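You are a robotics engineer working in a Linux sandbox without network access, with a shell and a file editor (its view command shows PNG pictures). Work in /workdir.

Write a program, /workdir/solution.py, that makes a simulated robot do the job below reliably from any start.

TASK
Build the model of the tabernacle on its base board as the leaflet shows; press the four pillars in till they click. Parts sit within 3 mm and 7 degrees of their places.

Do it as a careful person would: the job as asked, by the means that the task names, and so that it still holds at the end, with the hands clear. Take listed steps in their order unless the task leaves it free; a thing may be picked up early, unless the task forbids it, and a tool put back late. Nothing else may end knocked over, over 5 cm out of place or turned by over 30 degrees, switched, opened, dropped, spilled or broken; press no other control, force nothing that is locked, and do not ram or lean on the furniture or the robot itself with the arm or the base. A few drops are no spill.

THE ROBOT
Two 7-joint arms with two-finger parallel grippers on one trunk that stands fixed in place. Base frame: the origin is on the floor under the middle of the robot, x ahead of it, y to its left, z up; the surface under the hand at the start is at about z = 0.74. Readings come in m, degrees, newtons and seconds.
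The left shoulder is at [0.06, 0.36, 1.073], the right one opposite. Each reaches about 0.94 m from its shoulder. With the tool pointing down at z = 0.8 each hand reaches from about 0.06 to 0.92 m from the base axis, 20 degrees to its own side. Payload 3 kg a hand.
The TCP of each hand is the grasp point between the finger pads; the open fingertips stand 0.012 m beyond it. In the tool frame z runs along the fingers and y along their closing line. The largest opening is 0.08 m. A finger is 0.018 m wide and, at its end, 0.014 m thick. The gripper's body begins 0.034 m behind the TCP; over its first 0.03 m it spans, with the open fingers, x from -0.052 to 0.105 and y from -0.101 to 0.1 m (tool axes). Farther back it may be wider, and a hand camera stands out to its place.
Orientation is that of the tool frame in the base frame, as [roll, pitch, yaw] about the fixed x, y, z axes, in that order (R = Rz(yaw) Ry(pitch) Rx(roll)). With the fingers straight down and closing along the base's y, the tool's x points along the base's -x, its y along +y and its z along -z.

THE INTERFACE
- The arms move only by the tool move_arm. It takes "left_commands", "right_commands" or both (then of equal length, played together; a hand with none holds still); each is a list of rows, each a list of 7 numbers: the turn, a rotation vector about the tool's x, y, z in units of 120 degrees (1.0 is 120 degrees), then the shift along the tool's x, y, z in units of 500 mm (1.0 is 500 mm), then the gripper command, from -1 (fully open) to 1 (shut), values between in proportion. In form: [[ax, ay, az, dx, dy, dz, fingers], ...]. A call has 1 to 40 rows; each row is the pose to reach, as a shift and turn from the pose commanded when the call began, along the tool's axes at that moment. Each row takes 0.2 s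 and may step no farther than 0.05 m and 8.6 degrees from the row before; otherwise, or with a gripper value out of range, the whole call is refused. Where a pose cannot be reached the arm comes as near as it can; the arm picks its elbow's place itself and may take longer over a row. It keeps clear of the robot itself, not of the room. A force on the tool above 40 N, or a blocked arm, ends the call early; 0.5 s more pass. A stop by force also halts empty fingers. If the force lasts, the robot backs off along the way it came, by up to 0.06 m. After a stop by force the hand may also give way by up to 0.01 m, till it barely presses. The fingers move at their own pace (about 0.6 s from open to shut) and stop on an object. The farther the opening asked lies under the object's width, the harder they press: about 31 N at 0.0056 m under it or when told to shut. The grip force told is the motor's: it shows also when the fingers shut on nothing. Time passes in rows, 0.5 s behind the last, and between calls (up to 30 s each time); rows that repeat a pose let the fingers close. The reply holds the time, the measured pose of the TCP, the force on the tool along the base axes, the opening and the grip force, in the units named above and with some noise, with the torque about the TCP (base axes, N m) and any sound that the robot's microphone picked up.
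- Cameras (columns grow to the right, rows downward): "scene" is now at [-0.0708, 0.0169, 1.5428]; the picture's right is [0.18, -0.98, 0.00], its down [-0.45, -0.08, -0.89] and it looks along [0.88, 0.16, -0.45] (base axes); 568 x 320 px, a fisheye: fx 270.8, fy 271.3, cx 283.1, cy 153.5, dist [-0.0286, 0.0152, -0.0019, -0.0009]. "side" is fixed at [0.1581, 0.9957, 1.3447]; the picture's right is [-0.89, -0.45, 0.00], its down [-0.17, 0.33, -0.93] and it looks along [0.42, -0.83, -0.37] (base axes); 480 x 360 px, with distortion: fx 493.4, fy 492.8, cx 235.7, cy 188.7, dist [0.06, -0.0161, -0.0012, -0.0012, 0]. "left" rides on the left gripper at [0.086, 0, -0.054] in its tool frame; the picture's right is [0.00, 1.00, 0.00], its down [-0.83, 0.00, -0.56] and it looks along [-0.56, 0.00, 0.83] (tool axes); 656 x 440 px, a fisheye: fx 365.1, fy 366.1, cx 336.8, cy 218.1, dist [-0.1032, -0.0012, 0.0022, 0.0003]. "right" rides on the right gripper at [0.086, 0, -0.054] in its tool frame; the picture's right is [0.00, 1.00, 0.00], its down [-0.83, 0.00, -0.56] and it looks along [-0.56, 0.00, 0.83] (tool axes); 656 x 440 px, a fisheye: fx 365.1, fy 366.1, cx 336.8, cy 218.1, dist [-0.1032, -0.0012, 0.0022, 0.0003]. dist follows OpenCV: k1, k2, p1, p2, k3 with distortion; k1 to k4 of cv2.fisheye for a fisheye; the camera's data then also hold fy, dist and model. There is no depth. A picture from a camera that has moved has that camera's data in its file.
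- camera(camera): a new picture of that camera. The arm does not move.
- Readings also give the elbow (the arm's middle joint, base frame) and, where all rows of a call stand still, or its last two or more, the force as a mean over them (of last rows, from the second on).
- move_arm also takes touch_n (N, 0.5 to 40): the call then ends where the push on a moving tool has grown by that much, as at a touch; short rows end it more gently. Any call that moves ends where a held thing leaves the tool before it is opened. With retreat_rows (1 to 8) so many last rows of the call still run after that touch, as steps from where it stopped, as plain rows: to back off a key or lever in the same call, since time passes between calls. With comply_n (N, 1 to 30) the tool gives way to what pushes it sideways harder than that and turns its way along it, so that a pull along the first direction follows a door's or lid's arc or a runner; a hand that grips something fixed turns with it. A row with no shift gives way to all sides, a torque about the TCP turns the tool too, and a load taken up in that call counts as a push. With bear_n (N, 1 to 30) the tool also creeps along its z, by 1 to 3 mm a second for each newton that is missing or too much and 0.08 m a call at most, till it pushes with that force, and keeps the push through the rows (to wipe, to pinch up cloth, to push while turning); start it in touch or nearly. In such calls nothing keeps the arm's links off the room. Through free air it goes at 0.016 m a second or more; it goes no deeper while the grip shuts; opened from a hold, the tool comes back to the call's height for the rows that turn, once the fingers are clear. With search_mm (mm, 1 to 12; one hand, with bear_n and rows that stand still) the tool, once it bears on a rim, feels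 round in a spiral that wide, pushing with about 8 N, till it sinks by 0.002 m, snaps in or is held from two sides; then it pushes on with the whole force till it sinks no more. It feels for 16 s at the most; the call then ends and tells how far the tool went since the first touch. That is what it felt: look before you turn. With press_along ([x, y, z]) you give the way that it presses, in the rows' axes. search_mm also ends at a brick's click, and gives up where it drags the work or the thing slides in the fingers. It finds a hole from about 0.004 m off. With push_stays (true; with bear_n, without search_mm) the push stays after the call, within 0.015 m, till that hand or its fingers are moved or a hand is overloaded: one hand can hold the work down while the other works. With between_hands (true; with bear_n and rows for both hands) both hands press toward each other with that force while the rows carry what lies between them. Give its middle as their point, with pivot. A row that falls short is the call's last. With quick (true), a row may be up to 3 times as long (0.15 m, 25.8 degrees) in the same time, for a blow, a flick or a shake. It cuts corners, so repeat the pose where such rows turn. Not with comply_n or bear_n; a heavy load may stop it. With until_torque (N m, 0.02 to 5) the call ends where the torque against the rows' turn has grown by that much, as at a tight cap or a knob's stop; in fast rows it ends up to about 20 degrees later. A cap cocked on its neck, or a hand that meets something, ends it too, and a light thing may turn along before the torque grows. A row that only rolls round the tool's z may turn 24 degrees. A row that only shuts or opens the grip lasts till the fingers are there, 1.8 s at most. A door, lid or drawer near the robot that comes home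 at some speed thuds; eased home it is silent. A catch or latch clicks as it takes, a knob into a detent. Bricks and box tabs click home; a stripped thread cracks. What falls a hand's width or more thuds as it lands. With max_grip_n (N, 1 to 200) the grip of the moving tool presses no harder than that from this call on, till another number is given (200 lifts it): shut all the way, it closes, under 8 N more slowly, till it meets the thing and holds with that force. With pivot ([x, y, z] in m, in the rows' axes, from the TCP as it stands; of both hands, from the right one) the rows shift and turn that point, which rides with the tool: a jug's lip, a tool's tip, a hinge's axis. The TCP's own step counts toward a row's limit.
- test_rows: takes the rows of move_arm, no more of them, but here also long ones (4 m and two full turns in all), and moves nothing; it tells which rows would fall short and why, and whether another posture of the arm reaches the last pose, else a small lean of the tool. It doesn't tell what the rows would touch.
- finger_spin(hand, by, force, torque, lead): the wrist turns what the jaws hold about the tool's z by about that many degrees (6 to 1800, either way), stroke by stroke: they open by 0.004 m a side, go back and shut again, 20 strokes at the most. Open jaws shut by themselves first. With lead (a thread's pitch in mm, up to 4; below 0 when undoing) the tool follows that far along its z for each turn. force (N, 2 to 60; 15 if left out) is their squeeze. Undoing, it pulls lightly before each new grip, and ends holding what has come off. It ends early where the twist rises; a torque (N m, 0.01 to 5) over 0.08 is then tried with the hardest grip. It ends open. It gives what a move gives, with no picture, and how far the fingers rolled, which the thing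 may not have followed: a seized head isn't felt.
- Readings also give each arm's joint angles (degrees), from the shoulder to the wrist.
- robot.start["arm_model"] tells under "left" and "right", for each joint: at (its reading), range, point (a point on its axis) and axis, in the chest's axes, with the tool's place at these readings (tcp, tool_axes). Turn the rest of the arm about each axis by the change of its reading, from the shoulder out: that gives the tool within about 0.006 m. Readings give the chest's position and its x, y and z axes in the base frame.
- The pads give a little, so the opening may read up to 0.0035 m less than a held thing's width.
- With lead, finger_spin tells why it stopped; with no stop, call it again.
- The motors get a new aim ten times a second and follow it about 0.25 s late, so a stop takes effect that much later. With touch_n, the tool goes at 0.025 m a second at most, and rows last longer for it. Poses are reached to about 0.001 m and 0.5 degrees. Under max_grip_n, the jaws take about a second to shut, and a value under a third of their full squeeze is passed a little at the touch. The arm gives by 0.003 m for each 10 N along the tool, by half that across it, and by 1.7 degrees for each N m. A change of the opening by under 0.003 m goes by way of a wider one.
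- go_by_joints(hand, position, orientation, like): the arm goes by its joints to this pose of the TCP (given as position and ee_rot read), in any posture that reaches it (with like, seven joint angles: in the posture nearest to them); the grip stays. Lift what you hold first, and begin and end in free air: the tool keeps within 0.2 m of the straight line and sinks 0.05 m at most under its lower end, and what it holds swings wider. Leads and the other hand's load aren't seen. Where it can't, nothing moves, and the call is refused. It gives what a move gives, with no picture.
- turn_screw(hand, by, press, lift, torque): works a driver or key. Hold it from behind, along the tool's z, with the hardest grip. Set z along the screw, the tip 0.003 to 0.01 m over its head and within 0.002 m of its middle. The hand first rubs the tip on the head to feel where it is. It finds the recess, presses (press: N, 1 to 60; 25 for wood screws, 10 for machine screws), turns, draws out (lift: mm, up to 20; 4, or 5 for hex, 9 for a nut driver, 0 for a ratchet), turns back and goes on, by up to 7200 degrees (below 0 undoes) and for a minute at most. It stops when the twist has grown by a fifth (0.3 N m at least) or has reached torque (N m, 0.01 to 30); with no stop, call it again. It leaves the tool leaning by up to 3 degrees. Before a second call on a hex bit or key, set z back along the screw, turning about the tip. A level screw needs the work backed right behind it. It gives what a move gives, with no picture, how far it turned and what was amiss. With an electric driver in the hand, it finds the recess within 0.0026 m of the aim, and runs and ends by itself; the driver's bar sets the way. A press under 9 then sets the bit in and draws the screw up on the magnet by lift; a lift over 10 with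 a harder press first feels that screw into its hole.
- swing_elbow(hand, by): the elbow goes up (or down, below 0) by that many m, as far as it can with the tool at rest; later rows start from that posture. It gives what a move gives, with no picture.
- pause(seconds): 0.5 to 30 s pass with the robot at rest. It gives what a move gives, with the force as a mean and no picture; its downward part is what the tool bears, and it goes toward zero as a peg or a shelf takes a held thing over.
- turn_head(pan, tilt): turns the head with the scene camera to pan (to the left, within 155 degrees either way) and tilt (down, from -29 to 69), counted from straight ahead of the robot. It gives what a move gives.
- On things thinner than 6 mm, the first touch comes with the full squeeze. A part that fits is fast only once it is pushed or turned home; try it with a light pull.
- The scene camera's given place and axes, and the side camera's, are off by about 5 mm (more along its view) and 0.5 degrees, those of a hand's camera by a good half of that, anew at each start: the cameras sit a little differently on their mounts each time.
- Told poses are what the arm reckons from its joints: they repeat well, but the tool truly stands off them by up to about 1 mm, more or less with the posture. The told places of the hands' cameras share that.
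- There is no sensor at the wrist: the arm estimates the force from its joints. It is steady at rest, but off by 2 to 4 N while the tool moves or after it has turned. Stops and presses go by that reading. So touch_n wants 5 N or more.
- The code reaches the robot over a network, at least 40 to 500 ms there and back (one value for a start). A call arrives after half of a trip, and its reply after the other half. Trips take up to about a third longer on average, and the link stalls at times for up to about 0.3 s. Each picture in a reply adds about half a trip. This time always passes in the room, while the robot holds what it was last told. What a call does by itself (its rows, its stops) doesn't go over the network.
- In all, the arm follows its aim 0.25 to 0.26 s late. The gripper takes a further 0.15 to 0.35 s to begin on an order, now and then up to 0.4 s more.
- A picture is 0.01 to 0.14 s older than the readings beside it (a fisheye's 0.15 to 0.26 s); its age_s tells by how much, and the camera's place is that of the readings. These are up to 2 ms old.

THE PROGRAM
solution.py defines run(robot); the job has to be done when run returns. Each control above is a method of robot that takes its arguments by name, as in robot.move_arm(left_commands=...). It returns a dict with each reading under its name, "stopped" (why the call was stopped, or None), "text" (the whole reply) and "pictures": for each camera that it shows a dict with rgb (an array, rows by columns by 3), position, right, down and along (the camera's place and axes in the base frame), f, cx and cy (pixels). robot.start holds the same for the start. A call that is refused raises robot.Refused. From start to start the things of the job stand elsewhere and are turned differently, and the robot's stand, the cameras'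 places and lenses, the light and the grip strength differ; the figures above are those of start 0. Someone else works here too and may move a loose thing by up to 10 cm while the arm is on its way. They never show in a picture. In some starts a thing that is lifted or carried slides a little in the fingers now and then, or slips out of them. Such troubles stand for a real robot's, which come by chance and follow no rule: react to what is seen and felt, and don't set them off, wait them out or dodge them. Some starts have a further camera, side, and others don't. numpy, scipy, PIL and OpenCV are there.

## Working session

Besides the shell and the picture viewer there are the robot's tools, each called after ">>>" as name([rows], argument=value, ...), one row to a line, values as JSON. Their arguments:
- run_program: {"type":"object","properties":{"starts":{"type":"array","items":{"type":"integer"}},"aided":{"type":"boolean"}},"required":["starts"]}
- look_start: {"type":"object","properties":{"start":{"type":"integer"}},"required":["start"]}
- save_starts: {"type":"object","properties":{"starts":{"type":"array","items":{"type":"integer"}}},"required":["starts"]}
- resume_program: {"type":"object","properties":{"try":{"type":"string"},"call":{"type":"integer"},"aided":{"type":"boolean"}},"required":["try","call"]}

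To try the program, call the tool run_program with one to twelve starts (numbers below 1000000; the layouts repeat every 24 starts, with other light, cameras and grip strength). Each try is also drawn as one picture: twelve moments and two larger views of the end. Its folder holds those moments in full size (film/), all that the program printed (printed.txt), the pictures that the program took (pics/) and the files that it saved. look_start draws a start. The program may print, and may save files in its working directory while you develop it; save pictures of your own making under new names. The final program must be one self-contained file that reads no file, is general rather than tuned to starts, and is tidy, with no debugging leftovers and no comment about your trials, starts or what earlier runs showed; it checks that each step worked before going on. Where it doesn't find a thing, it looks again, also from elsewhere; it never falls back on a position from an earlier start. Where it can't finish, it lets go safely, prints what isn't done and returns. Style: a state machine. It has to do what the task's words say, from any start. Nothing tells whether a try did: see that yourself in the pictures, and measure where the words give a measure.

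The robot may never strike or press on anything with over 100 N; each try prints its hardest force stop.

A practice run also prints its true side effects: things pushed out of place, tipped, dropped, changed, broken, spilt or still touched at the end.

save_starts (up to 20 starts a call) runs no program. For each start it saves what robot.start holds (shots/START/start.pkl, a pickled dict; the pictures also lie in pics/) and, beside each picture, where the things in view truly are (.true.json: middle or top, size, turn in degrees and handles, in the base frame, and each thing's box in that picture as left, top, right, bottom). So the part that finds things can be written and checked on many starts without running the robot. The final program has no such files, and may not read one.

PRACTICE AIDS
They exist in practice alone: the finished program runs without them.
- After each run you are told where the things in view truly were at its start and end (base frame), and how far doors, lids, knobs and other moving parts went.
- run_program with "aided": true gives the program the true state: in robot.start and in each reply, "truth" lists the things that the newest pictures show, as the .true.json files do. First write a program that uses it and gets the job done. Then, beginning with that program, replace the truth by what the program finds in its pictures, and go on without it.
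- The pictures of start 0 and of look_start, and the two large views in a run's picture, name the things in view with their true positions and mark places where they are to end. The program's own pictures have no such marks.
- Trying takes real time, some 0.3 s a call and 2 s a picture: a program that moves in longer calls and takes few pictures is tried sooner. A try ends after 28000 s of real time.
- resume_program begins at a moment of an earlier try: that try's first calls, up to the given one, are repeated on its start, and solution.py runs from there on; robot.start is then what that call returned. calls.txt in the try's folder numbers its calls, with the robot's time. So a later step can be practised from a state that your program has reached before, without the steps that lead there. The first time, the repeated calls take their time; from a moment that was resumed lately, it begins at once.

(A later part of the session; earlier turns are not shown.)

```bash
cd /workdir; cat src/e_scene.py src/f_arm.py src/g_planner.py
```

```text
# ---------------------------------------------------------------- what is known of the scene

TABLE_TOP = 0.74
ON_TABLE = spread_of((4, 4, 0.7), (0.2, 0.2, 8))


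class Thing:
    """A thing on the table. Its host is what it stands in, and its seat is set once it is known to sit in the model."""

    def __init__(self, kind, pose, host=None):
        self.kind, self.pose, self.host, self.seat = kind, pose, host, None

    @property
    def body(self):
        return Body(self.kind.shape, self.pose)

    def rides_on(self, other):
        return self is other or (self.host is not None and self.host.rides_on(other))


class Scene:
    """The table, the fixed things round it and the things on it. A thing that is lost or in a hand has no pose."""

    def __init__(self):
        self.top, self.low, self.high, self.things = TABLE_TOP, None, None, []
        self.table = None
        self.room = Boxes.of([(800, 0, 600, 1600, 0, (TABLE_TOP + 0.1) / MM)])

    def all(self, kind):
        return [thing for thing in self.things if thing.kind is kind]

    def one(self, kind):
        return next(iter(self.all(kind)), None)

    def present(self, without=()):
        return [thing for thing in self.things if thing.pose is not None and thing not in without]

    def bodies(self, without=()):
        return [thing.body for thing in self.present(without)] + [self.table]

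    def obstacles(self, without=()):
        placed = [(thing.kind, thing.kind.boxes.at(thing.pose)) for thing in self.present(without)]
        return sum((boxes if kind is LEAFLET else boxes.columns() for kind, boxes in placed), self.room)

    def move(self, thing, pose):
        """Gives a thing a new pose, and all that rides on it with it."""
        change = pose @ inverse(thing.pose)
        for other in self.present():
            if other.rides_on(thing):
                other.pose = change @ other.pose

    def inside(self, points, margin=0.0):
        return np.all((points[..., :2] > self.low + margin) & (points[..., :2] < self.high - margin), -1)

    def evidence(self, views, without=()):
        bodies = self.bodies(without)
        return [Evidence(view, bodies) for view in views]

    def fit(self, views, thing, spread, reach=8):
        return Fit(views, thing.body, self.bodies([thing]), spread, reach)

    def find_table(self, views):
        """Finds the table top. The room's wall stands at its right edge, and unknown things on the table to its left."""
        evidence = [Evidence(view, []) for view in views]
        plan = Plan(evidence, self.top, [PAINT['table']])
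        patches = plan.patches(plan.gain > 0.3)
        if not patches:
            return False
        self.low, self.high = np.concatenate(patches).min(0), np.concatenate(patches).max(0)
        (front, right), (_, left), top = self.low / MM, self.high / MM, self.top / MM
        slab = (front + 260, (left + right) / 2, 520, left - right, top - 30, top)
        self.table = Body(Shape(block(*slab, 'table'), 1.0), np.eye(4))
        self.room = Boxes.of([slab, (front + 200, left + 400, 600, 800, top - 30, top),
                              (600, right - 106, 1600, 200, 0, 2500), (front - 500, right - 70, 740, 200, 0, 2500),
                              (front + 625, 0, 200, 2000, 0, 2500)])
        plan = Plan(evidence, self.top, [PAINT['paper']])
        beside = (Plan.POINTS[..., 1] > self.high[1] + 0.02) & (Plan.POINTS[..., 0] > self.low[0] - 0.02)
        for patch in plan.patches(beside & (plan.count > 0) & (plan.gain < 0.15)):
            low, high = patch.min(0) / MM, patch.max(0) / MM
            self.room += Boxes.of([(*(low + high) / 2, *(high - low), top, top + 100)])
        return bool(np.all(self.high - self.low > 0.4))

    def find_large(self, views, kind, shape, paints, height, yaws):
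        """Finds a large thing by the patch of its paints at a height, then by its silhouette and its edges."""
        evidence = self.evidence(views)
        plan = Plan(evidence, self.top + height * MM, [PAINT[paint] for paint in paints])
        places = plan.peaks(1.2 * shape.radius, 2, self.inside(Plan.POINTS))
        matches = [locate(evidence, shape, place, self.top, yaws, 0.4 * shape.radius) for place in places]
        best = max(matches, key=lambda match: match.gain, default=None)
        if best is None or best.share < 0.15:
            return None
        self.things.append(Thing(kind, best.pose))
        self.things[-1].share = best.share
        return self.things[-1]

    def find_board(self, views):
        board = self.find_large(views, BOARD, BOARD.shape, ['wood'], BOARD_TOP, np.arange(0, 360, 8))
        if board:
            turned = [Fit(views, Body(BOARD.shape, board.pose @ turn('z', yaw)), [self.table], ON_TABLE, 10) for yaw in (0, 180)]
            board.pose = max(turned, key=lambda fit: fit.quality).pose
        return board

    def find_leaflet(self, views):
        """Finds the leaflet's foot: the long line behind the board where the table ends and white paper begins."""
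        board = self.one(BOARD)
        evidence = [Evidence(view, [board.body]) for view in views]
        blue, white = (Plan(evidence, self.top, [PAINT[paint]]).gain > 0.2 for paint in ('table', 'paper'))
        line = Plan.POINTS[np.roll(blue, 1, 0) & np.roll(white, -1, 0) & self.inside(Plan.POINTS, 0.03)]
        line = line[(line[:, 0] > board.pose[0, 3]) & (np.abs(line[:, 1] - board.pose[1, 3]) < 0.3)]
        if len(line) < 60:
            return None
        line = line[np.abs(line[:, 0] - np.median(line[:, 0])) < 0.012]
        slope, offset = np.polyfit(line[:, 1], line[:, 0], 1)
        middle = np.percentile(line[:, 1], (1, 99)).mean()
        self.things.append(Thing(LEAFLET, upright(offset + slope * middle, middle, self.top, -np.degrees(slope))))
        self.things[-1].share = np.ptp(np.percentile(line[:, 1], (1, 99)))
        return self.things[-1]

    def find_holder(self, views):
        shape = loaded(HOLDER, [(PILLAR, spot) for spot in HOLDER_SPOTS])
        holder = self.find_large(views, HOLDER, shape, ['grey', 'gold'], 19, np.arange(0, 90, 10))
        if holder:
            self.things += [Thing(PILLAR, holder.pose @ spot, holder) for spot in HOLDER_SPOTS]
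            self.move(holder, self.fit(views, holder, ON_TABLE).pose)
        return holder

    def find_rack(self, views):
        shape = loaded(RACK, zip(RACK_LOAD, RACK_SPOTS))
        rack = self.find_large(views, RACK, shape, ['gold', 'red', 'purple'], 50, np.arange(0, 360, 8))
        if rack:
            self.things += [Thing(kind, rack.pose @ spot, rack) for kind, spot in zip(RACK_LOAD, RACK_SPOTS)]
            self.move(rack, self.fit(views, rack, ON_TABLE).pose)
        return rack

    def find_furniture(self, views):
        """Gives each small part that is still missing the likeliest of the unexplained patches on the table."""
        kinds = [kind for kind in FURNITURE if not self.all(kind)]
        evidence = self.evidence(views)
        paints = {solid.paint for kind in kinds for solid in kind.shape.solids} - {PAINT['coal'], PAINT['bread']}
        places = Plan(evidence, self.top + 0.012, paints).peaks(0.03, len(kinds) + 4, self.inside(Plan.POINTS, -0.005))
        matches = [(kind, match_standing(evidence, kind.shape, place, self.top, kind.yaws(15), 0.016))
                   for kind in kinds for place in places]
        for kind, match in sorted(matches, key=lambda pair: -pair[1].gain):
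            if match.share < 0.15 or self.all(kind):
                continue
            if all(np.linalg.norm(match.pose[:2, 3] - thing.pose[:2, 3]) > 0.022 for thing in self.present()):
                match = locate(evidence, kind.shape, match.pose[:3, 3], self.top, kind.yaws(15), 0.008)
                self.things.append(Thing(kind, match.pose))
                self.things[-1].share = match.share


# ---------------------------------------------------------------- the arms

class Kinematics:
    """Where an arm's links are at given joint angles (in radians), and the angles that reach a pose."""

    SEEDS = np.radians([[swing, 35, twist - 0.8 * swing, 110, 0, 40, roll]
                        for swing in (-10, 15, 40, 60) for twist in (0, 20) for roll in (-160, -90, 0, 80)])
    RADII = np.array([65, 65, 70, 70, 70, 60, 60]) * MM

    def __init__(self, start, side):
        model, chest = start['arm_model'][side], np.array(start['chest position'])
        self.at, self.limits = np.radians(model['at']), np.radians(model['range']) + (0.06, -0.06)
        self.points, self.axes = np.array(model['point']) + chest, unit(np.array(model['axis']))
        self.crosses = [np.cross(np.eye(3), axis) for axis in self.axes]
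        self.tool = shift(*model['tcp'] + chest)
        self.tool[:3, :3] = Rotation.from_matrix(np.transpose(model['tool_axes'])).as_matrix()
        self.inward = 1 if side == 'right' else -1

    def forward(self, joints):
        """For rows of joint angles: the tool's poses, and the joints' points and axes."""
        poses, points, axes = np.tile(np.eye(4), (len(joints), 1, 1)), [], []
        for point, axis, cross, angle in zip(self.points, self.axes, self.crosses, (joints - self.at).T[..., None, None]):
            points.append(poses[:, :3, :3] @ point + poses[:, :3, 3])
            axes.append(poses[:, :3, :3] @ axis)
            poses[:, :3, :3] = poses[:, :3, :3] @ (np.eye(3) + np.sin(angle) * cross + (1 - np.cos(angle)) * (cross @ cross))
            poses[:, :3, 3] = points[-1] - poses[:, :3, :3] @ point
        return poses @ self.tool, np.stack(points, 1), np.stack(axes, 1)

    def solve(self, target, joints):
        """Those solutions for the pose that are found from these rows of joint angles."""
        for _ in range(30):
            poses, points, axes = self.forward(joints)
            twist = Rotation.from_matrix(target[:3, :3] @ poses[:, :3, :3].transpose(0, 2, 1)).as_rotvec()
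            errors = np.c_[target[:3, 3] - poses[:, :3, 3], 0.3 * twist]
            reached = np.linalg.norm(errors, axis=1) < 0.3 * MM
            if reached.all():
                break
            slopes = np.concatenate([np.cross(axes, poses[:, None, :3, 3] - points), 0.3 * axes], 2)
            steps = (slopes @ np.linalg.solve(slopes.transpose(0, 2, 1) @ slopes + 2e-4 * np.eye(6), errors[..., None]))[..., 0]
            joints = np.clip(joints + steps / np.maximum(1, np.abs(steps).max(1, keepdims=True) / 0.4), *self.limits.T)
        return joints[reached]

    def clearance(self, joints, obstacles):
        """For rows of joint angles, how far the links from the elbow to the wrist stay from the obstacles."""
        _, points, axes = self.forward(joints)
        elbow, wrist = points[:, 3], points[:, 4]
        balls = [elbow + 0.055 * axes[:, 3], elbow - 0.055 * axes[:, 3]] + [elbow + k * (wrist - elbow) for k in (0.25, 0.5, 0.75)]
        balls += [wrist, wrist + 0.15 * (elbow - wrist) + 0.075 * self.inward * axes[:, 5]]
        return (obstacles.distance(np.stack(balls, 1)) - self.RADII).min(1)

    def posture(self, target, obstacles, near=None):
        """A plain posture for the pose that keeps off the obstacles and the joints' limits, or None."""
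        joints = self.solve(target, self.SEEDS if near is None else np.r_[self.SEEDS, near[None]])
        if not len(joints):
            return None
        room = self.clearance(joints, obstacles)
        slack = np.minimum(joints - self.limits[:, 0], self.limits[:, 1] - joints).min(1)
        cost = 0.3 * np.abs(joints[:, 4]) + 0.2 * np.abs(joints[:, 2]) + 15 * (0.08 - room).clip(0) + 3 * (0.15 - slack).clip(0)
        cost += 0 if near is None else 0.1 * np.abs(joints - near).sum(1)
        best = np.argmin(cost + 100 * (room < 0.012))
        return joints[best] if room[best] >= 0.012 else None

    def stretch(self, tools):
        """About how far the wrist is from the shoulder at these tool poses; 0.719 m is the most there is."""
        along = tools[..., :3, 2]
        sight = tools[..., :3, 3] - 0.207 * along - self.points[0]
        ahead = np.sum(sight * along, -1)
        return np.hypot(ahead, np.sqrt(np.sum(sight ** 2, -1) - ahead ** 2) - 0.088)


class Dropped(Exception):
    """What the hand held has left it."""


class Blocked(Exception):
    """A move could not be made as planned."""


class Arm:
    """One arm with its hand and camera. While it holds a thing, width is that thing's width between the pads."""

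    def __init__(self, robot, side):
        self.robot, self.side, self.kinematics = robot, side, Kinematics(robot.start, side)
        self.mount, self.balances = np.eye(4), []
        self.opening, self.width = WIDEST, None
        self.rest = shift(0.38, -0.40 * self.kinematics.inward, 1.07) @ DOWN
        self.read(robot.start)

    def read(self, reply):
        self.pose = shift(*reply[f'{self.side}_position'])
        self.pose[:3, :3] = Rotation.from_euler('xyz', reply[f'{self.side}_ee_rot'], degrees=True).as_matrix()
        self.joints = np.radians(reply[f'{self.side}_joint angles'])
        self.gap, self.force = reply[f'{self.side}_finger_gap'], np.array(reply[f'{self.side}_ft_force'])
        self.stopped = reply.get('stopped')
        self.heard = ' '.join(line for line in reply.get('text', '').splitlines() if line.startswith('heard'))
        if self.width and ('left the tool' in (self.stopped or '') or self.gap < 0.3 * self.width):
            self.width = None
            raise Dropped

    def send(self, sixes, **options):
        rows = [[*map(float, six[3:] / 120), *map(float, six[:3] / 0.5), 1 - 2 * self.opening / WIDEST] for six in sixes]
        self.read(self.robot.move_arm(**{f'{self.side}_commands': rows}, **options))

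    def step(self, target, speed=0.1, **options):
        """One straight move toward the pose, at a speed in m/s; says whether it ran to its end."""
        six = six_of(inverse(self.pose) @ target)
        count = int(min(38, max(np.linalg.norm(six[:3]) / (0.2 * speed), np.linalg.norm(six[3:]) / 5))) + 1
        self.send([six * min(1, row / count) for row in range(1, count + 2)], **options)
        return not self.stopped

    def move(self, target, speed=0.1, within=2 * MM):
        """Goes straight to the pose, and corrects till the readings are that near to it."""
        for _ in range(4):
            if not self.step(target, speed):
                raise Blocked(self.stopped)
            distance, angle = apart(self.pose, target)
            if max(distance, angle * MM) < within:
                return
        if distance > 3 * MM:
            raise Blocked('the pose is out of reach')

    def feel(self, target, force=7.0):
        """Goes straight toward the pose till it is there or something is firmly in the way; tells how far short it is."""
        for _ in range(8):
            before = self.pose
            if self.step(target, 0.025, touch_n=force) or apart(before, self.pose)[0] < 0.5 * MM:
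                break
        return apart(self.pose, target)[0]

    def swing(self, target, joints):
        angles = Rotation.from_matrix(target[:3, :3]).as_euler('xyz', degrees=True)
        try:
            self.read(self.robot.go_by_joints(hand=self.side, position=target[:3, 3].tolist(), orientation=angles.tolist(),
                                              like=np.degrees(joints).tolist()))
        except self.robot.Refused as refusal:
            raise Blocked(str(refusal))
        if self.stopped:
            raise Blocked(self.stopped)

    def open(self, gap):
        self.opening, self.width = min(gap, WIDEST), None
        self.send([np.zeros(6)] * 3)

    def shut(self, width):
        """Closes on a thing, and says whether one of about this width is held."""
        self.opening = 0.0
        self.send([np.zeros(6)] * 4)
        self.width = width if -2.5 * MM < self.gap - width < 2 * MM else None
        return self.width is not None

    def look(self):
        self.read(self.robot.pause(seconds=0.5))
        picture = self.robot.camera(camera=self.side)['pictures'][self.side]
        gains = balance_of(picture) if len(self.balances) < 5 else None
        self.balances += [] if gains is None else [gains]
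        return View(picture, self.pose, self.gap, self.mount, np.median(self.balances or [np.ones(3)], 0))


# ---------------------------------------------------------------- choosing grips and ways

RELEASE = 8 * MM


@functools.lru_cache(maxsize=None)
def grips_of(kind, rough):
    """The tool's poses in a kind's frame that hold it and otherwise keep off it, with their widths and their costs.

    Rough grips take it from any side and also askew. They do for fetching it out of a corner, not for fitting it in.
    """
    grips = [(spot_on(*point, direction - 90), width * MM, 0.0) for point, direction, width in kind.grips]
    for direction, (roll, z) in itertools.product(range(0, 180, 10), kind.rough if rough else ()):
        centre = spot_on(0, 0, z, direction - 90) @ turn('x', roll)
        near = [solid.corners for solid in kind.shape.solids if -6 < solid.corners[:, 2].max() / MM - z]
        grips.append((centre, np.ptp(apply(inverse(centre), np.concatenate(near))[:, 1]), 2.0 + abs(roll) / 6))
    rows = []
    for centre, width, cost in grips:
        orbit = np.array([centre @ turn('y', tilt) @ DOWN @ turn('z', flip) @ shift(z=-PAD_POINT)
                          for tilt in np.arange(0, 360, 5) for flip in (0, 180)])
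        free = HAND.clearance(orbit, kind.boxes) > 3 * MM
        free &= finger_boxes(width + RELEASE).clearance(orbit, kind.boxes) > 0.3 * MM
        rows += [(pose, width, cost) for pose in orbit[free]]
    return tuple(np.array(column) for column in zip(*rows))


def crowding(clearance, least, ample):
    """A cost that grows as a clearance (in m) falls from ample to least (in mm), and is endless below that."""
    return np.where(clearance < least * MM, np.inf, ((ample - clearance / MM) / (ample - least)).clip(0) ** 2)


def hand_cost(tools, gaps, obstacles):
    """How cramped the hand is at each pose, with the fingers at each gap."""
    gaps = np.ceil(gaps / (2 * MM)) * 2 * MM
    rows = np.c_[tools.reshape(-1, 16), gaps].round(5)
    _, first, back = np.unique(rows, axis=0, return_index=True, return_inverse=True)
    tools, gaps = tools[first], gaps[first]
    cost = 3 * crowding(HAND.clearance(tools, obstacles), 3, 16)
    for gap in np.unique(gaps[np.isfinite(cost)]):
        some = np.isfinite(cost) & (gaps == gap)
        cost[some] += 1.5 * crowding(finger_boxes(gap).clearance(tools[some], obstacles), 1, 6)
    return cost[back.ravel()]


def reach_cost(arm, tools):
    """How awkward each pose is for the arm."""
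    slant = np.degrees(np.arccos(np.clip(-tools[..., 2, 2], -1, 1)))
    return 2 * crowding(0.719 - arm.kinematics.stretch(tools), 6, 50) + np.where(slant > 80, np.inf, (slant / 30) ** 2)


class Move:
    """How an arm takes a thing: the tool's pose in the thing's frame, the width there, the opening, and the goal's index."""

    def __init__(self, arm, thing, grip, width, opening, goal, cost):
        self.arm, self.thing, self.grip, self.width, self.opening, self.goal, self.cost = arm, thing, grip, width, opening, goal, cost


def plan_move(arms, thing, goals, obstacles, later_obstacles=None, rough=False):
    """The best way for one of the arms to bring the thing from where it is to one of the goal poses, or None."""
    later_obstacles = later_obstacles or obstacles
    grips, widths, extras = grips_of(thing.kind, rough)
    picks, places = thing.pose @ grips, np.array(goals)[:, None] @ grips
    costs = np.array([reach_cost(arm, picks) + reach_cost(arm, places) for arm in arms]) + extras
    some = np.isfinite(costs).any((0, 1))
    if not some.any():
        return None
    openings = np.minimum(widths + np.array([[22], [14], [8]]) * MM, WIDEST)
    entries = np.full(openings.shape, np.inf)
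    entries[:, some] = [hand_cost(picks[some], gaps[some], obstacles) + extra for gaps, extra in zip(openings, (0, 0.3, 1))]
    costs += entries.min(0)
    some = np.isfinite(costs).any(0)
    if not some.any():
        return None
    costs[:, some] += hand_cost(places[some], np.broadcast_to(widths + RELEASE, some.shape)[some], later_obstacles)
    costs += 0.15 * (3 - np.einsum('nij,gnij->gn', picks[:, :3, :3], places[..., :3, :3])) / 4
    known = {}

    def reachable(arm, tool, boxes):
        key = (arm, tool.round(4).tobytes())
        if key not in known:
            known[key] = arm.kinematics.posture(tool, boxes) is not None
        return known[key]

    for index in np.argsort(costs, axis=None):
        side, goal, grip = np.unravel_index(index, costs.shape)
        if np.isinf(costs.flat[index]) or len(known) > 60:
            return None
        if reachable(arms[side], places[goal, grip], later_obstacles) and reachable(arms[side], picks[grip], obstacles):
            return Move(arms[side], thing, grips[grip], widths[grip], openings[entries[:, grip].argmin(), grip], goal,
                        costs.flat[index])
    return None


def plan_way(arm, target, obstacles, load=None):
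    """The lowest clear way to the target, as the poses and postures between which the joints turn evenly, or None.

    The load is the boxes of what the hand holds, in the tool's frame.
    """
    kinematics, hand = arm.kinematics, HAND + finger_boxes(max(arm.gap, arm.opening))
    hand = hand + load if load else hand
    end = kinematics.posture(target, obstacles, arm.joints)
    if end is None:
        return None
    ends = np.array([arm.pose, target])
    needed = min(0.012, hand.clearance(ends, obstacles).min() - MM)

    def clear(a, b):
        joints = a + np.linspace(0, 1, 6 + int(np.abs(b - a).max() / 0.04))[:, None] * (b - a)
        tools = kinematics.forward(joints)[0]
        places, line = tools[:, :3, 3], unit(tools[-1, :3, 3] - tools[0, :3, 3])
        bulge = np.linalg.norm((places - places[0]) - np.outer((places - places[0]) @ line, line), axis=1).max()
        return (bulge < 0.15 and places[:, 2].min() > places[[0, -1], 2].min() - 0.04
                and hand.clearance(tools, obstacles).min() > max(needed, 1e-4)
                and kinematics.clearance(joints, obstacles).min() > 0.008)

    for inset, rise in itertools.product((0, 0.06, 0.14), (0, 0.025, 0.05, 0.08, 0.12, 0.17, 0.23)):
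        height, branches = ends[:, 2, 3].min() + rise, []
        for pose, joints in ((arm.pose, arm.joints), (target, end)):
            raised = shift(z=max(0, height - pose[2, 3])) @ pose
            drawn_in = shift(*inset * unit(np.array([0.5, -0.15, pose[2, 3]]) - pose[:3, 3])) @ raised
            branches.append([(pose, joints)])
            for via in (raised, drawn_in):
                if branches[-1] and apart(via, branches[-1][-1][0])[0] > 5 * MM:
                    found = kinematics.solve(via, branches[-1][-1][1][None])
                    branches[-1] = branches[-1] + [(via, found[0])] if len(found) else []
        way = branches[0] + branches[1][::-1]
        if all(branches) and all(clear(a[1], b[1]) for a, b in zip(way, way[1:])):
            return way[1:]
    return None
```

```bash
cd /workdir; cat dev/lib.py dev/truth.py dev/t3.py dev/dry.py dev/dry2.py dev/e8.py; cat dev/base.py; cat mont.py
```

```text
import glob,pickle,os,time
_root=os.path.dirname(os.path.dirname(os.path.abspath(__file__)))
for _f in sorted(glob.glob(_root+'/src/*.py')): exec(compile(open(_f).read(),_f,'exec'))
np.set_printoptions(precision=3, suppress=True, linewidth=200)
def pose_of(p,R):
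    T=np.eye(4); T[:3,:3]=R; T[:3,3]=p; return T
def view_of(s,mount=np.eye(4),bal=1): return View(s["pic"],pose_of(s["p"],s["R"]),s.get("gap",0.08),mount,bal)
def draw(view,outs,poses,sc=2.5,crop=None,gain=1.2):
    im=np.clip(view.rgb*gain,0,255).astype(np.uint8)[...,::-1]
    x0,y0=0,0
    if crop is not None:
        x0,y0,x1,y1=crop; im=cv2.copyMakeBorder(im,300,300,300,300,0)[y0+300:y1+300,x0+300:x1+300]
    im=cv2.resize(im,None,fx=sc,fy=sc,interpolation=cv2.INTER_CUBIC)
    for o,P in zip(outs,poses):
        if not len(o.index): continue
        px=view.project(apply(P,o.points)); m=o.misses(inverse(view.pose)@P)
        for p,w,mm in zip(px,o.weight,m):
            c=(0,255,0) if (w>0 and abs(mm)<1) else (0,0,255)
            cv2.circle(im,tuple(int(round(v*16)) for v in (p-[x0,y0]+0.5)*sc-0.5),16,c,-1,cv2.LINE_AA,4)
    return im
def tile(ims,cols):
    h=max(i.shape[0] for i in ims); w=max(i.shape[1] for i in ims); rows=-(-len(ims)//cols)
    M=np.zeros((rows*h,cols*w,3),np.uint8)
    for k,i in enumerate(ims): M[(k//cols)*h:(k//cols)*h+i.shape[0],(k%cols)*w:(k%cols)*w+i.shape[1]]=i
    return M
def repoint(solids,origin):
    # sample points of a re-dimensioned shape
    E=[[(a,b) for a,b,*_ in s.edges()] for s in solids]
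    A=np.array([E[int(i)][int(n)][0] for i,n,_ in origin]); B=np.array([E[int(i)][int(n)][1] for i,n,_ in origin])
    return A+(B-A)*origin[:,2:3]
exec(open(_root+'/dev/truth.py').read())
TRUE={'model base board':BOARD,'model ark':ARK,'winged ark lid':LID,'incense altar':INCENSE,'showbread table':SHOWBREAD,'seven-branched lampstand':LAMPSTAND,'laver foot':FOOT,'laver basin':BASIN,'bronze altar':ALTAR,'fire grate':GRATE,'end wall panel':END_WALL,'short wall panel':SHORT_WALL,'long wall panel':LONG_WALL,'purple veil panel':VEIL,'red screen panel':SCREEN}
def true_bodies(truth):
    return [(TRUE[t['name']],upright(t['centre'][0],t['centre'][1],t['foot_top_z'][0],t['yaw'])) for t in truth if t['name'] in TRUE]
def survey_dir(n): return glob.glob('/workdir/runs/01[234]_start%d'%(n+48))[0]
def load_survey(n): return pickle.load(open(survey_dir(n)+'/shots.pkl','rb'))
def layout_truth(n):
    seen={}
    for s in load_survey(n):
        for t in s['truth'] or []: seen.setdefault((t['name'],round(t['centre'][0]/0.03) if 'wall' in t['name'] else 0),t)
    return list(seen.values())
import sys; sys.path.insert(0,'dev')
from lib import *
def err(kind,P,Q):
    d=(yaw_of(P)-yaw_of(Q)+180/kind.turns)%(360/kind.turns)-180/kind.turns
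    return np.linalg.norm(P[:2,3]-Q[:2,3])*1e3,0 if kind.round else d
def survey(n,verbose=True):
    S=load_survey(n); t=[time.time()]
    bal={k:np.median([b for b in (balance_of(s['pic']) for s in S if s['side']==k) if b is not None],0) for k in ('left','right')}
    A=[view_of(s,bal=bal[s['side']]) for s in S]; V=[v for v,s in zip(A,S) if s['tag']=='survey']
    sc=Scene(); sc.find_table(V); b=sc.find_board(V); lf=sc.find_leaflet(V); t.append(time.time())
    out='%2d leaf %s %.1f'%(n,lf.pose[:2,3]-sc.low,yaw_of(lf.pose))
    Z=[]
    for k in ('right','left'):
        mine=[v for v,s in zip(A,S) if s['side']==k]; near=[v for v in mine if np.linalg.norm(v.eye-b.pose[:3,3])<0.4]
        M,B,q=calibrate(near,b.body,[sc.table]); Z.append(B); b.pose=B
        for v in mine: v.pose=v.told@M
        out+=' %s q%.2f z%.1f'%(k[0],q,B[2,3]*1e3)
    b.pose=Z[0]; sc.find_table(V); t.append(time.time())
    r=sc.find_rack(V); h=sc.find_holder(V); t.append(time.time()); sc.find_furniture(V); t.append(time.time())
    out+=' rack %.2f holder %.2f'%(r.share,h.share)
    for k,P in true_bodies(S[0]['truth']):
        c=sc.all(k)
        if not c: out+=' MISSING '+k.name; continue
        th=min(c,key=lambda x:err(k,x.pose,P)[0]); e=err(k,th.pose,P)
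        if e[0]<2.9 and abs(e[1])<7 and getattr(th,'share',1)>0.3: continue
        out+=' %s %s%.1f/%.0f/%.2f'%(k.name[:4] if k not in(FOOT,BASIN,LID) else k.name[-4:],'!!' if e[0]>3 or abs(e[1])>8 else '',e[0],e[1],getattr(th,'share',0))
    if verbose: print(out,flush=True)
    return sc,V
if __name__=='__main__':
    for n in eval(sys.argv[1]):
        sc,V=survey(n)
        pickle.dump(dict(low=sc.low,high=sc.high,room=(sc.room.frames,sc.room.halves),things=[(t.kind.name,t.pose,t.host.kind.name if t.host else None) for t in sc.things]),open('dev/scene%d.pkl'%n,'wb'))
import sys; sys.path.insert(0,'dev')
from lib import *
KINDS={k.name:k for k in (BOARD,RACK,HOLDER,LEAFLET,PILLAR)+FURNITURE+PANELS}
class FakeRobot:
    def __init__(s,n): s.start=pickle.load(open('shots/%d/start.pkl'%n,'rb'))
def load_scene(n):
    d=pickle.load(open('dev/scene%d.pkl'%n,'rb')); sc=Scene(); sc.low,sc.high=d['low'],d['high']; sc.room=Boxes(*d['room'])
    for k,p,h in d['things']: sc.things.append(Thing(KINDS[k],p,sc.one(KINDS[h]) if h else None))
    r=FakeRobot(n); return sc,[Arm(r,'right'),Arm(r,'left')]
def slant(T): return np.degrees(np.arccos(-T[2,2].clip(-1,1)))
if __name__=='__main__':
  for n in eval(sys.argv[1]):
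    sc,arms=load_scene(n); out='%2d'%n; t0=time.time(); slid=False
    for seat in leaflet_seats():
        if seat.step==4 and not slid:
            slid=True; b=sc.one(BOARD); r=sc.one(RACK)
            mine=[t for t in sc.things if t.rides_on(b)]
            obs=Boxes.of([]); obs=sum((t.kind.boxes.at(t.pose) for t in sc.things if t not in mine),obs)
            d=max(d for d in np.arange(0,0.0421,0.003) if d==0 or BOARD.boxes.clearance(shift(-d)@b.pose,obs)[0]>0.004)
            sc.move(b,shift(-d)@b.pose); out+=' [b%.0f'%(d*1e3)
            d=max(0,r.pose[0,3]-max(0.635,sc.low[0]+0.075)); sc.move(r,r.pose@shift(-d)); out+=' r%.0f]'%(d*1e3)
        host=sc.one(seat.host); goals=[host.pose@seat.spot@turn('z',360*k/seat.kind.turns) for k in range(seat.kind.turns)]
        ms=[plan_move(arms,t,goals,sc.obstacles([t])) for t in sc.all(seat.kind) if t.seat is None]
        ms=[m for m in ms if m]
        if ms:
            m=min(ms,key=lambda m:m.cost); t=m.thing; out+=' %s%.0f/%.1f'%(m.arm.side[0],slant(t.pose@m.grip),m.cost)
        else: t=[t for t in sc.all(seat.kind) if t.seat is None][0]; out+=' NO:'+seat.kind.name[:9].replace(' ','_')
        t.pose,t.host,t.seat=goals[0],host,seat
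    print(out,'%.0fs'%(time.time()-t0),flush=True)
import sys; sys.path.insert(0,'dev')
from dry import *
for n in range(24):
    sc,arms=load_scene(n)
    for seat in leaflet_seats()[:9]:
        host=sc.one(seat.host); goals=[host.pose@seat.spot@turn('z',360*k/seat.kind.turns) for k in range(seat.kind.turns)]
        t=sc.one(seat.kind); obs=sc.obstacles([t])
        if not plan_move(arms,t,goals,obs):
            pick=plan_move(arms,t,[t.pose],obs,rough=True); g=Thing(t.kind,goals[0]); place=plan_move(arms,g,goals[:1],obs)
            s='%2d %-16s %s wall %.0f holder %.0f pick %s place %s'%(n,t.kind.name,t.pose[:2,3],(t.pose[1,3]-sc.low[1])*1e3,np.linalg.norm(t.pose[:2,3]-sc.one(HOLDER).pose[:2,3])*1e3,'%.1f'%pick.cost if pick else None,'%.1f'%place.cost if place else None)
            if not pick:
                for name,wo in (('holder',[x for x in sc.things if x.rides_on(sc.one(HOLDER))]),('rack',[x for x in sc.things if x.rides_on(sc.one(RACK))]),('leaf',[sc.one(LEAFLET)]),('small',[x for x in sc.things if x.kind in FURNITURE])):
                    if plan_move(arms,t,[t.pose],sc.obstacles([t]+wo),rough=True): s+=' -'+name
                room=sc.room; sc.room=Boxes(room.frames[:2],room.halves[:2])
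                if plan_move(arms,t,[t.pose],sc.obstacles([t]),rough=True): s+=' -room'
                sc.room=room
            if not pick or pick.cost>9: print(s)
        t.pose,t.host,t.seat=goals[0],host,seat
def run(robot):
    R=Arm(robot,'right'); L=Arm(robot,'left')
    T={t['name']:t for t in robot.start['truth']}
    b=np.array(T['model base board']['centre']); b[2]=0.76
    def see(A,tag,c,el,yaw,roll=0):
        Rm=Rz(yaw)@Ry(el-56)@Rx(roll)@DOWN
        if A.go(np.array(c)-Rm@CAM,Rm) is not None: snap(robot,A,tag)
    def near(A,pt,el,yaw,roll=0,d=0.18):
        Rm=Rz(yaw)@Ry(el-56)@Rx(roll)@DOWN
        see(A,'cal',pt-d*Rm@np.array([-0.56,0,0.83]),el,yaw,roll)
    L.go([0.42,0.45,1.05],DOWN)
    see(R,'survey',(0.50,-0.15,1.04),65,0); see(R,'survey',(0.50,-0.38,1.04),65,0)
    see(R,'survey',(0.80,-0.38,1.04),90,180); see(R,'survey',(0.68,-0.15,1.04),90,180)
    p=b+[-0.01,-0.02,0]
    near(R,p,85,150,0,0.2); near(R,p,56,80); near(R,p,35,0,0,0.2); near(R,p,56,0,25); near(R,p,56,0,-25); near(R,p,75,0); near(R,p,56,-80)
    R.go([0.42,-0.35,1.05],DOWN)
    see(L,'survey',(0.50,0.08,1.04),65,0); see(L,'survey',(0.66,0.15,1.04),90,180); see(L,'survey',(0.82,0.17,1.04),90,180)
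    p=b+[-0.02,0.1,0]
    near(L,p,85,150,0,0.2); near(L,p,56,-80); near(L,p,35,0,0,0.2); near(L,p,56,0,25); near(L,p,56,0,-25); near(L,p,70,-20); near(L,p,50,60)
    dump()
import numpy as np, cv2, pickle, time
from scipy.spatial.transform import Rotation as Rot
np.set_printoptions(precision=4, suppress=True, linewidth=200)
def rpy(R): return [float(x) for x in Rot.from_matrix(R).as_euler('xyz',degrees=True)]
def R_of(e): return Rot.from_euler('xyz',e,degrees=True).as_matrix()
def Rz(a): return Rot.from_euler('z',a,degrees=True).as_matrix()
def Ry(a): return Rot.from_euler('y',a,degrees=True).as_matrix()
def Rx(a): return Rot.from_euler('x',a,degrees=True).as_matrix()
DOWN=np.diag([-1.,1,-1])
CAM=np.array([0.086,0,-0.054])
def skew(a): return np.array([[0,-a[2],a[1]],[a[2],0,-a[0]],[-a[1],a[0],0]])
class Kin:
    def __init__(s,start,side):
        m=start['arm_model'][side]; c=np.array(start['chest position'])
        s.at=np.radians(m['at']); s.lim=np.radians(m['range']); s.pt=np.array(m['point'])+c; s.ax=np.array(m['axis']); s.ax/=np.linalg.norm(s.ax,axis=1)[:,None]
        s.tcp=np.array(m['tcp'])+c; s.R=np.array(m['tool_axes']).T; s.K=[skew(a) for a in s.ax]
    def fk(s,q):
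        q=np.atleast_2d(q); n=len(q)
        R=np.tile(np.eye(3),(n,1,1)); t=np.zeros((n,3)); P=[];A=[]
        for i in range(7):
            P.append(R@s.pt[i]+t); A.append(R@s.ax[i])
            d=(q[:,i]-s.at[i])[:,None,None]
            R=R@(np.eye(3)+np.sin(d)*s.K[i]+(1-np.cos(d))*(s.K[i]@s.K[i])); t=P[-1]-R@s.pt[i]
        return R@s.tcp+t,R@s.R,np.stack(P,1),np.stack(A,1)
    def ik(s,p,R,q,it=40):
        q=np.array(q,float)
        for _ in range(it):
            tp,tR,P,A=s.fk(q)
            e=np.c_[p-tp,0.3*Rot.from_matrix(R@tR.transpose(0,2,1)).as_rotvec()]
            J=np.concatenate([np.cross(A,tp[:,None]-P),0.3*A],2).transpose(0,2,1)
            dq=(J.transpose(0,2,1)@np.linalg.solve(J@J.transpose(0,2,1)+2e-4*np.eye(6),e[...,None]))[...,0]
            dq/=np.maximum(1,np.abs(dq).max(1)/0.4)[:,None]
            q=np.clip(q+dq,s.lim[:,0]+0.05,s.lim[:,1]-0.05)
        return q,np.linalg.norm(e,axis=1)
class Arm:
    def __init__(s,robot,side):
        s.r=robot; s.side=side; s.g=-1.; s.take(robot.start); s.sync(); s.kin=Kin(robot.start,side)
    def take(s,rep):
        s.rep=rep; s.p=np.array(rep[s.side+'_position']); s.R=R_of(rep[s.side+'_ee_rot'])
        s.F=np.array(rep[s.side+'_ft_force']); s.gap=rep[s.side+'_finger_gap']; s.q=np.radians(rep[s.side+'_joint angles'])
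    def sync(s): s.cp=s.p.copy(); s.cR=s.R.copy()
    def move(s,p,R=None,g=None,step=0.04,astep=8,hold=0,**kw):
        p=np.array(p,float); R=s.cR if R is None else R
        if g is not None: s.g=g
        while True:
            d=s.cR.T@(p-s.cp); rv=Rot.from_matrix(s.cR.T@R).as_rotvec(degrees=True)
            n=max(1,int(np.ceil(max(np.linalg.norm(d)/step,np.linalg.norm(rv)/astep))))
            m=min(n,40-hold)
            rows=[list(rv*(k/n)/120)+list(d*(k/n)/0.5)+[s.g] for k in range(1,m+1)]
            rows+= [rows[-1]]*hold
            rep=s.r.move_arm(**{s.side+'_commands':[[float(x) for x in r] for r in rows]},**kw)
            s.take(rep)
            if rep['stopped']:
                print('stopped',rep['stopped']); s.sync(); return rep
            s.cp=s.cp+s.cR@d*(m/n); s.cR=s.cR@Rot.from_rotvec(rv*m/n,degrees=True).as_matrix()
            if m==n: return rep
    def posture(s,p,R):
        seeds=np.radians([[a,35,-a*0.8+b,110,0,40,c] for a in (-10,15,40,60) for b in (0,20) for c in (-160,-90,0,80)])
        q,e=s.kin.ik(np.array(p),R,seeds)
        P=s.kin.fk(q)[2]
        cost=1e3*(e>5e-4)+0.3*np.abs(q[:,4])+0.2*np.abs(q[:,2])+0.1*np.abs(q-s.q).sum(1)+20*np.maximum(0,-0.39-P[:,3,1])
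        i=np.argmin(cost); return q[i] if cost[i]<1e3 else None
    def go(s,p,R):
        q=s.posture(p,R)
        if q is None: print('no ik',p); return None
        t0=s.rep['t']; q0=s.q
        try: rep=s.r.go_by_joints(hand=s.side,position=[float(x) for x in p],orientation=rpy(R),like=[float(x) for x in np.degrees(q)])
        except s.r.Refused as e: print('refused',e); return None
        s.take(rep); s.cp=np.array(p,float); s.cR=R
        s.info='dt %.1f dqmax %.0f qerr %.1f perr %s'%(rep['t']-t0,np.degrees(np.abs(q-q0).max()),np.degrees(np.abs(q-s.q).max()),(s.p-p)*1e3)
        if rep['stopped']: print('stopped',rep['stopped']); s.sync()
        return rep
    def look(s,campos,pitch=0,yaw=0):
        R=Rz(yaw)@Ry(-pitch)@DOWN
        return s.go(np.array(campos)-R@CAM,R)
def aim(arm,pt,dist,elev,yaw):
    d=Rz(yaw)@np.array([np.cos(np.radians(elev)),0,-np.sin(np.radians(elev))])
    return arm.look(np.array(pt)-dist*d,pitch=56-elev,yaw=yaw)
SHOTS=[]
def snap(robot,arm,tag,cam=None):
    arm.take(robot.pause(seconds=0.5))
    rep=robot.camera(camera=cam or arm.side)
    p=rep['pictures'][cam or arm.side]
    SHOTS.append(dict(tag=tag,pic=p,p=arm.p.copy(),R=arm.R.copy(),side=arm.side,truth=rep.get('truth'),q=arm.rep[arm.side+'_joint angles'],gap=arm.gap))
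    return p
def dump(name='shots.pkl'): pickle.dump(SHOTS,open(name,'wb'))
import sys,cv2,numpy as np
out=sys.argv[1]; cols=int(sys.argv[2]); sc=float(sys.argv[3])
ims=[cv2.imread(f) for f in sys.argv[4:]]
ims=[cv2.resize(i,None,fx=sc,fy=sc,interpolation=cv2.INTER_CUBIC if sc>1 else cv2.INTER_AREA) for i in ims]
h=max(i.shape[0] for i in ims); w=max(i.shape[1] for i in ims)
rows=(len(ims)+cols-1)//cols
M=np.zeros((rows*h,cols*w,3),np.uint8)
for k,i in enumerate(ims):
    M[(k//cols)*h:(k//cols)*h+i.shape[0],(k%cols)*w:(k%cols)*w+i.shape[1]]=i
cv2.imwrite(out,M)
```

View /workdir/start0/pics/000_scene.png

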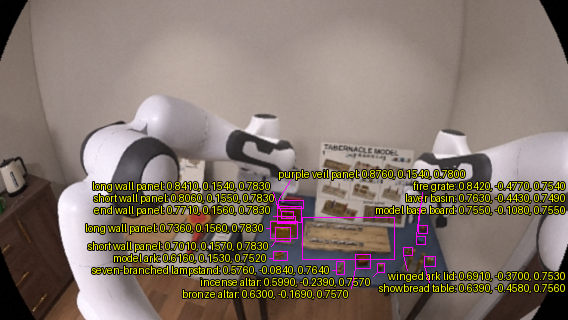

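```bash
cd /workdir; ls runs; ls runs/012_start48 runs/012_start48/pics | head -60; cat runs/012_start48/printed.txt | head -30
```

```text
002_start1
004_start0
005_start0
006_start15
007_start15
008_start15
009_start15
010_start24
010_start25
010_start26
010_start27
010_start28
010_start29
011_start30
011_start31
011_start32
011_start33
011_start34
011_start35
011_start36
011_start37
012_start48
013_start49
013_start50
013_start51
013_start52
013_start53
013_start54
013_start55
013_start56
013_start57
013_start58
013_start59
013_start60
014_start61
014_start62
014_start63
014_start64
014_start65
014_start66
014_start67
014_start68
014_start69
014_start70
014_start71
015_start0
runs/012_start48:
calls.txt
film
film.png
pics
printed.txt
shots.pkl
solution.py

runs/012_start48/pics:
000_left.json
000_left.png
000_right.json
000_right.png
000_scene.json
000_scene.png
000_side.json
000_side.png
005_right.json
005_right.png
008_right.json
008_right.png
012_right.json
012_right.png
016_right.json
016_right.png
019_right.json
019_right.png
023_right.json
023_right.png
027_right.json
027_right.png
030_right.json
030_right.png
034_right.json
034_right.png
038_right.json
038_right.png
043_left.json
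043_left.png
047_left.json
047_left.png
051_left.json
051_left.png
054_left.json
054_left.png
058_left.json
058_left.png
062_left.json
062_left.png
066_left.json
066_left.png
069_left.json
069_left.png
no ik [ 0.7621 -0.128   0.855 ]
no ik [ 0.7202 -0.0483  0.8465]
no ik [ 0.7432 -0.011   0.8561]
```

```bash
cd /workdir; python3 mont.py v/m.png 3 1 runs/012_start48/pics/0{05,08,12,43,47,51}_*.png
```

```text
(no output)
```

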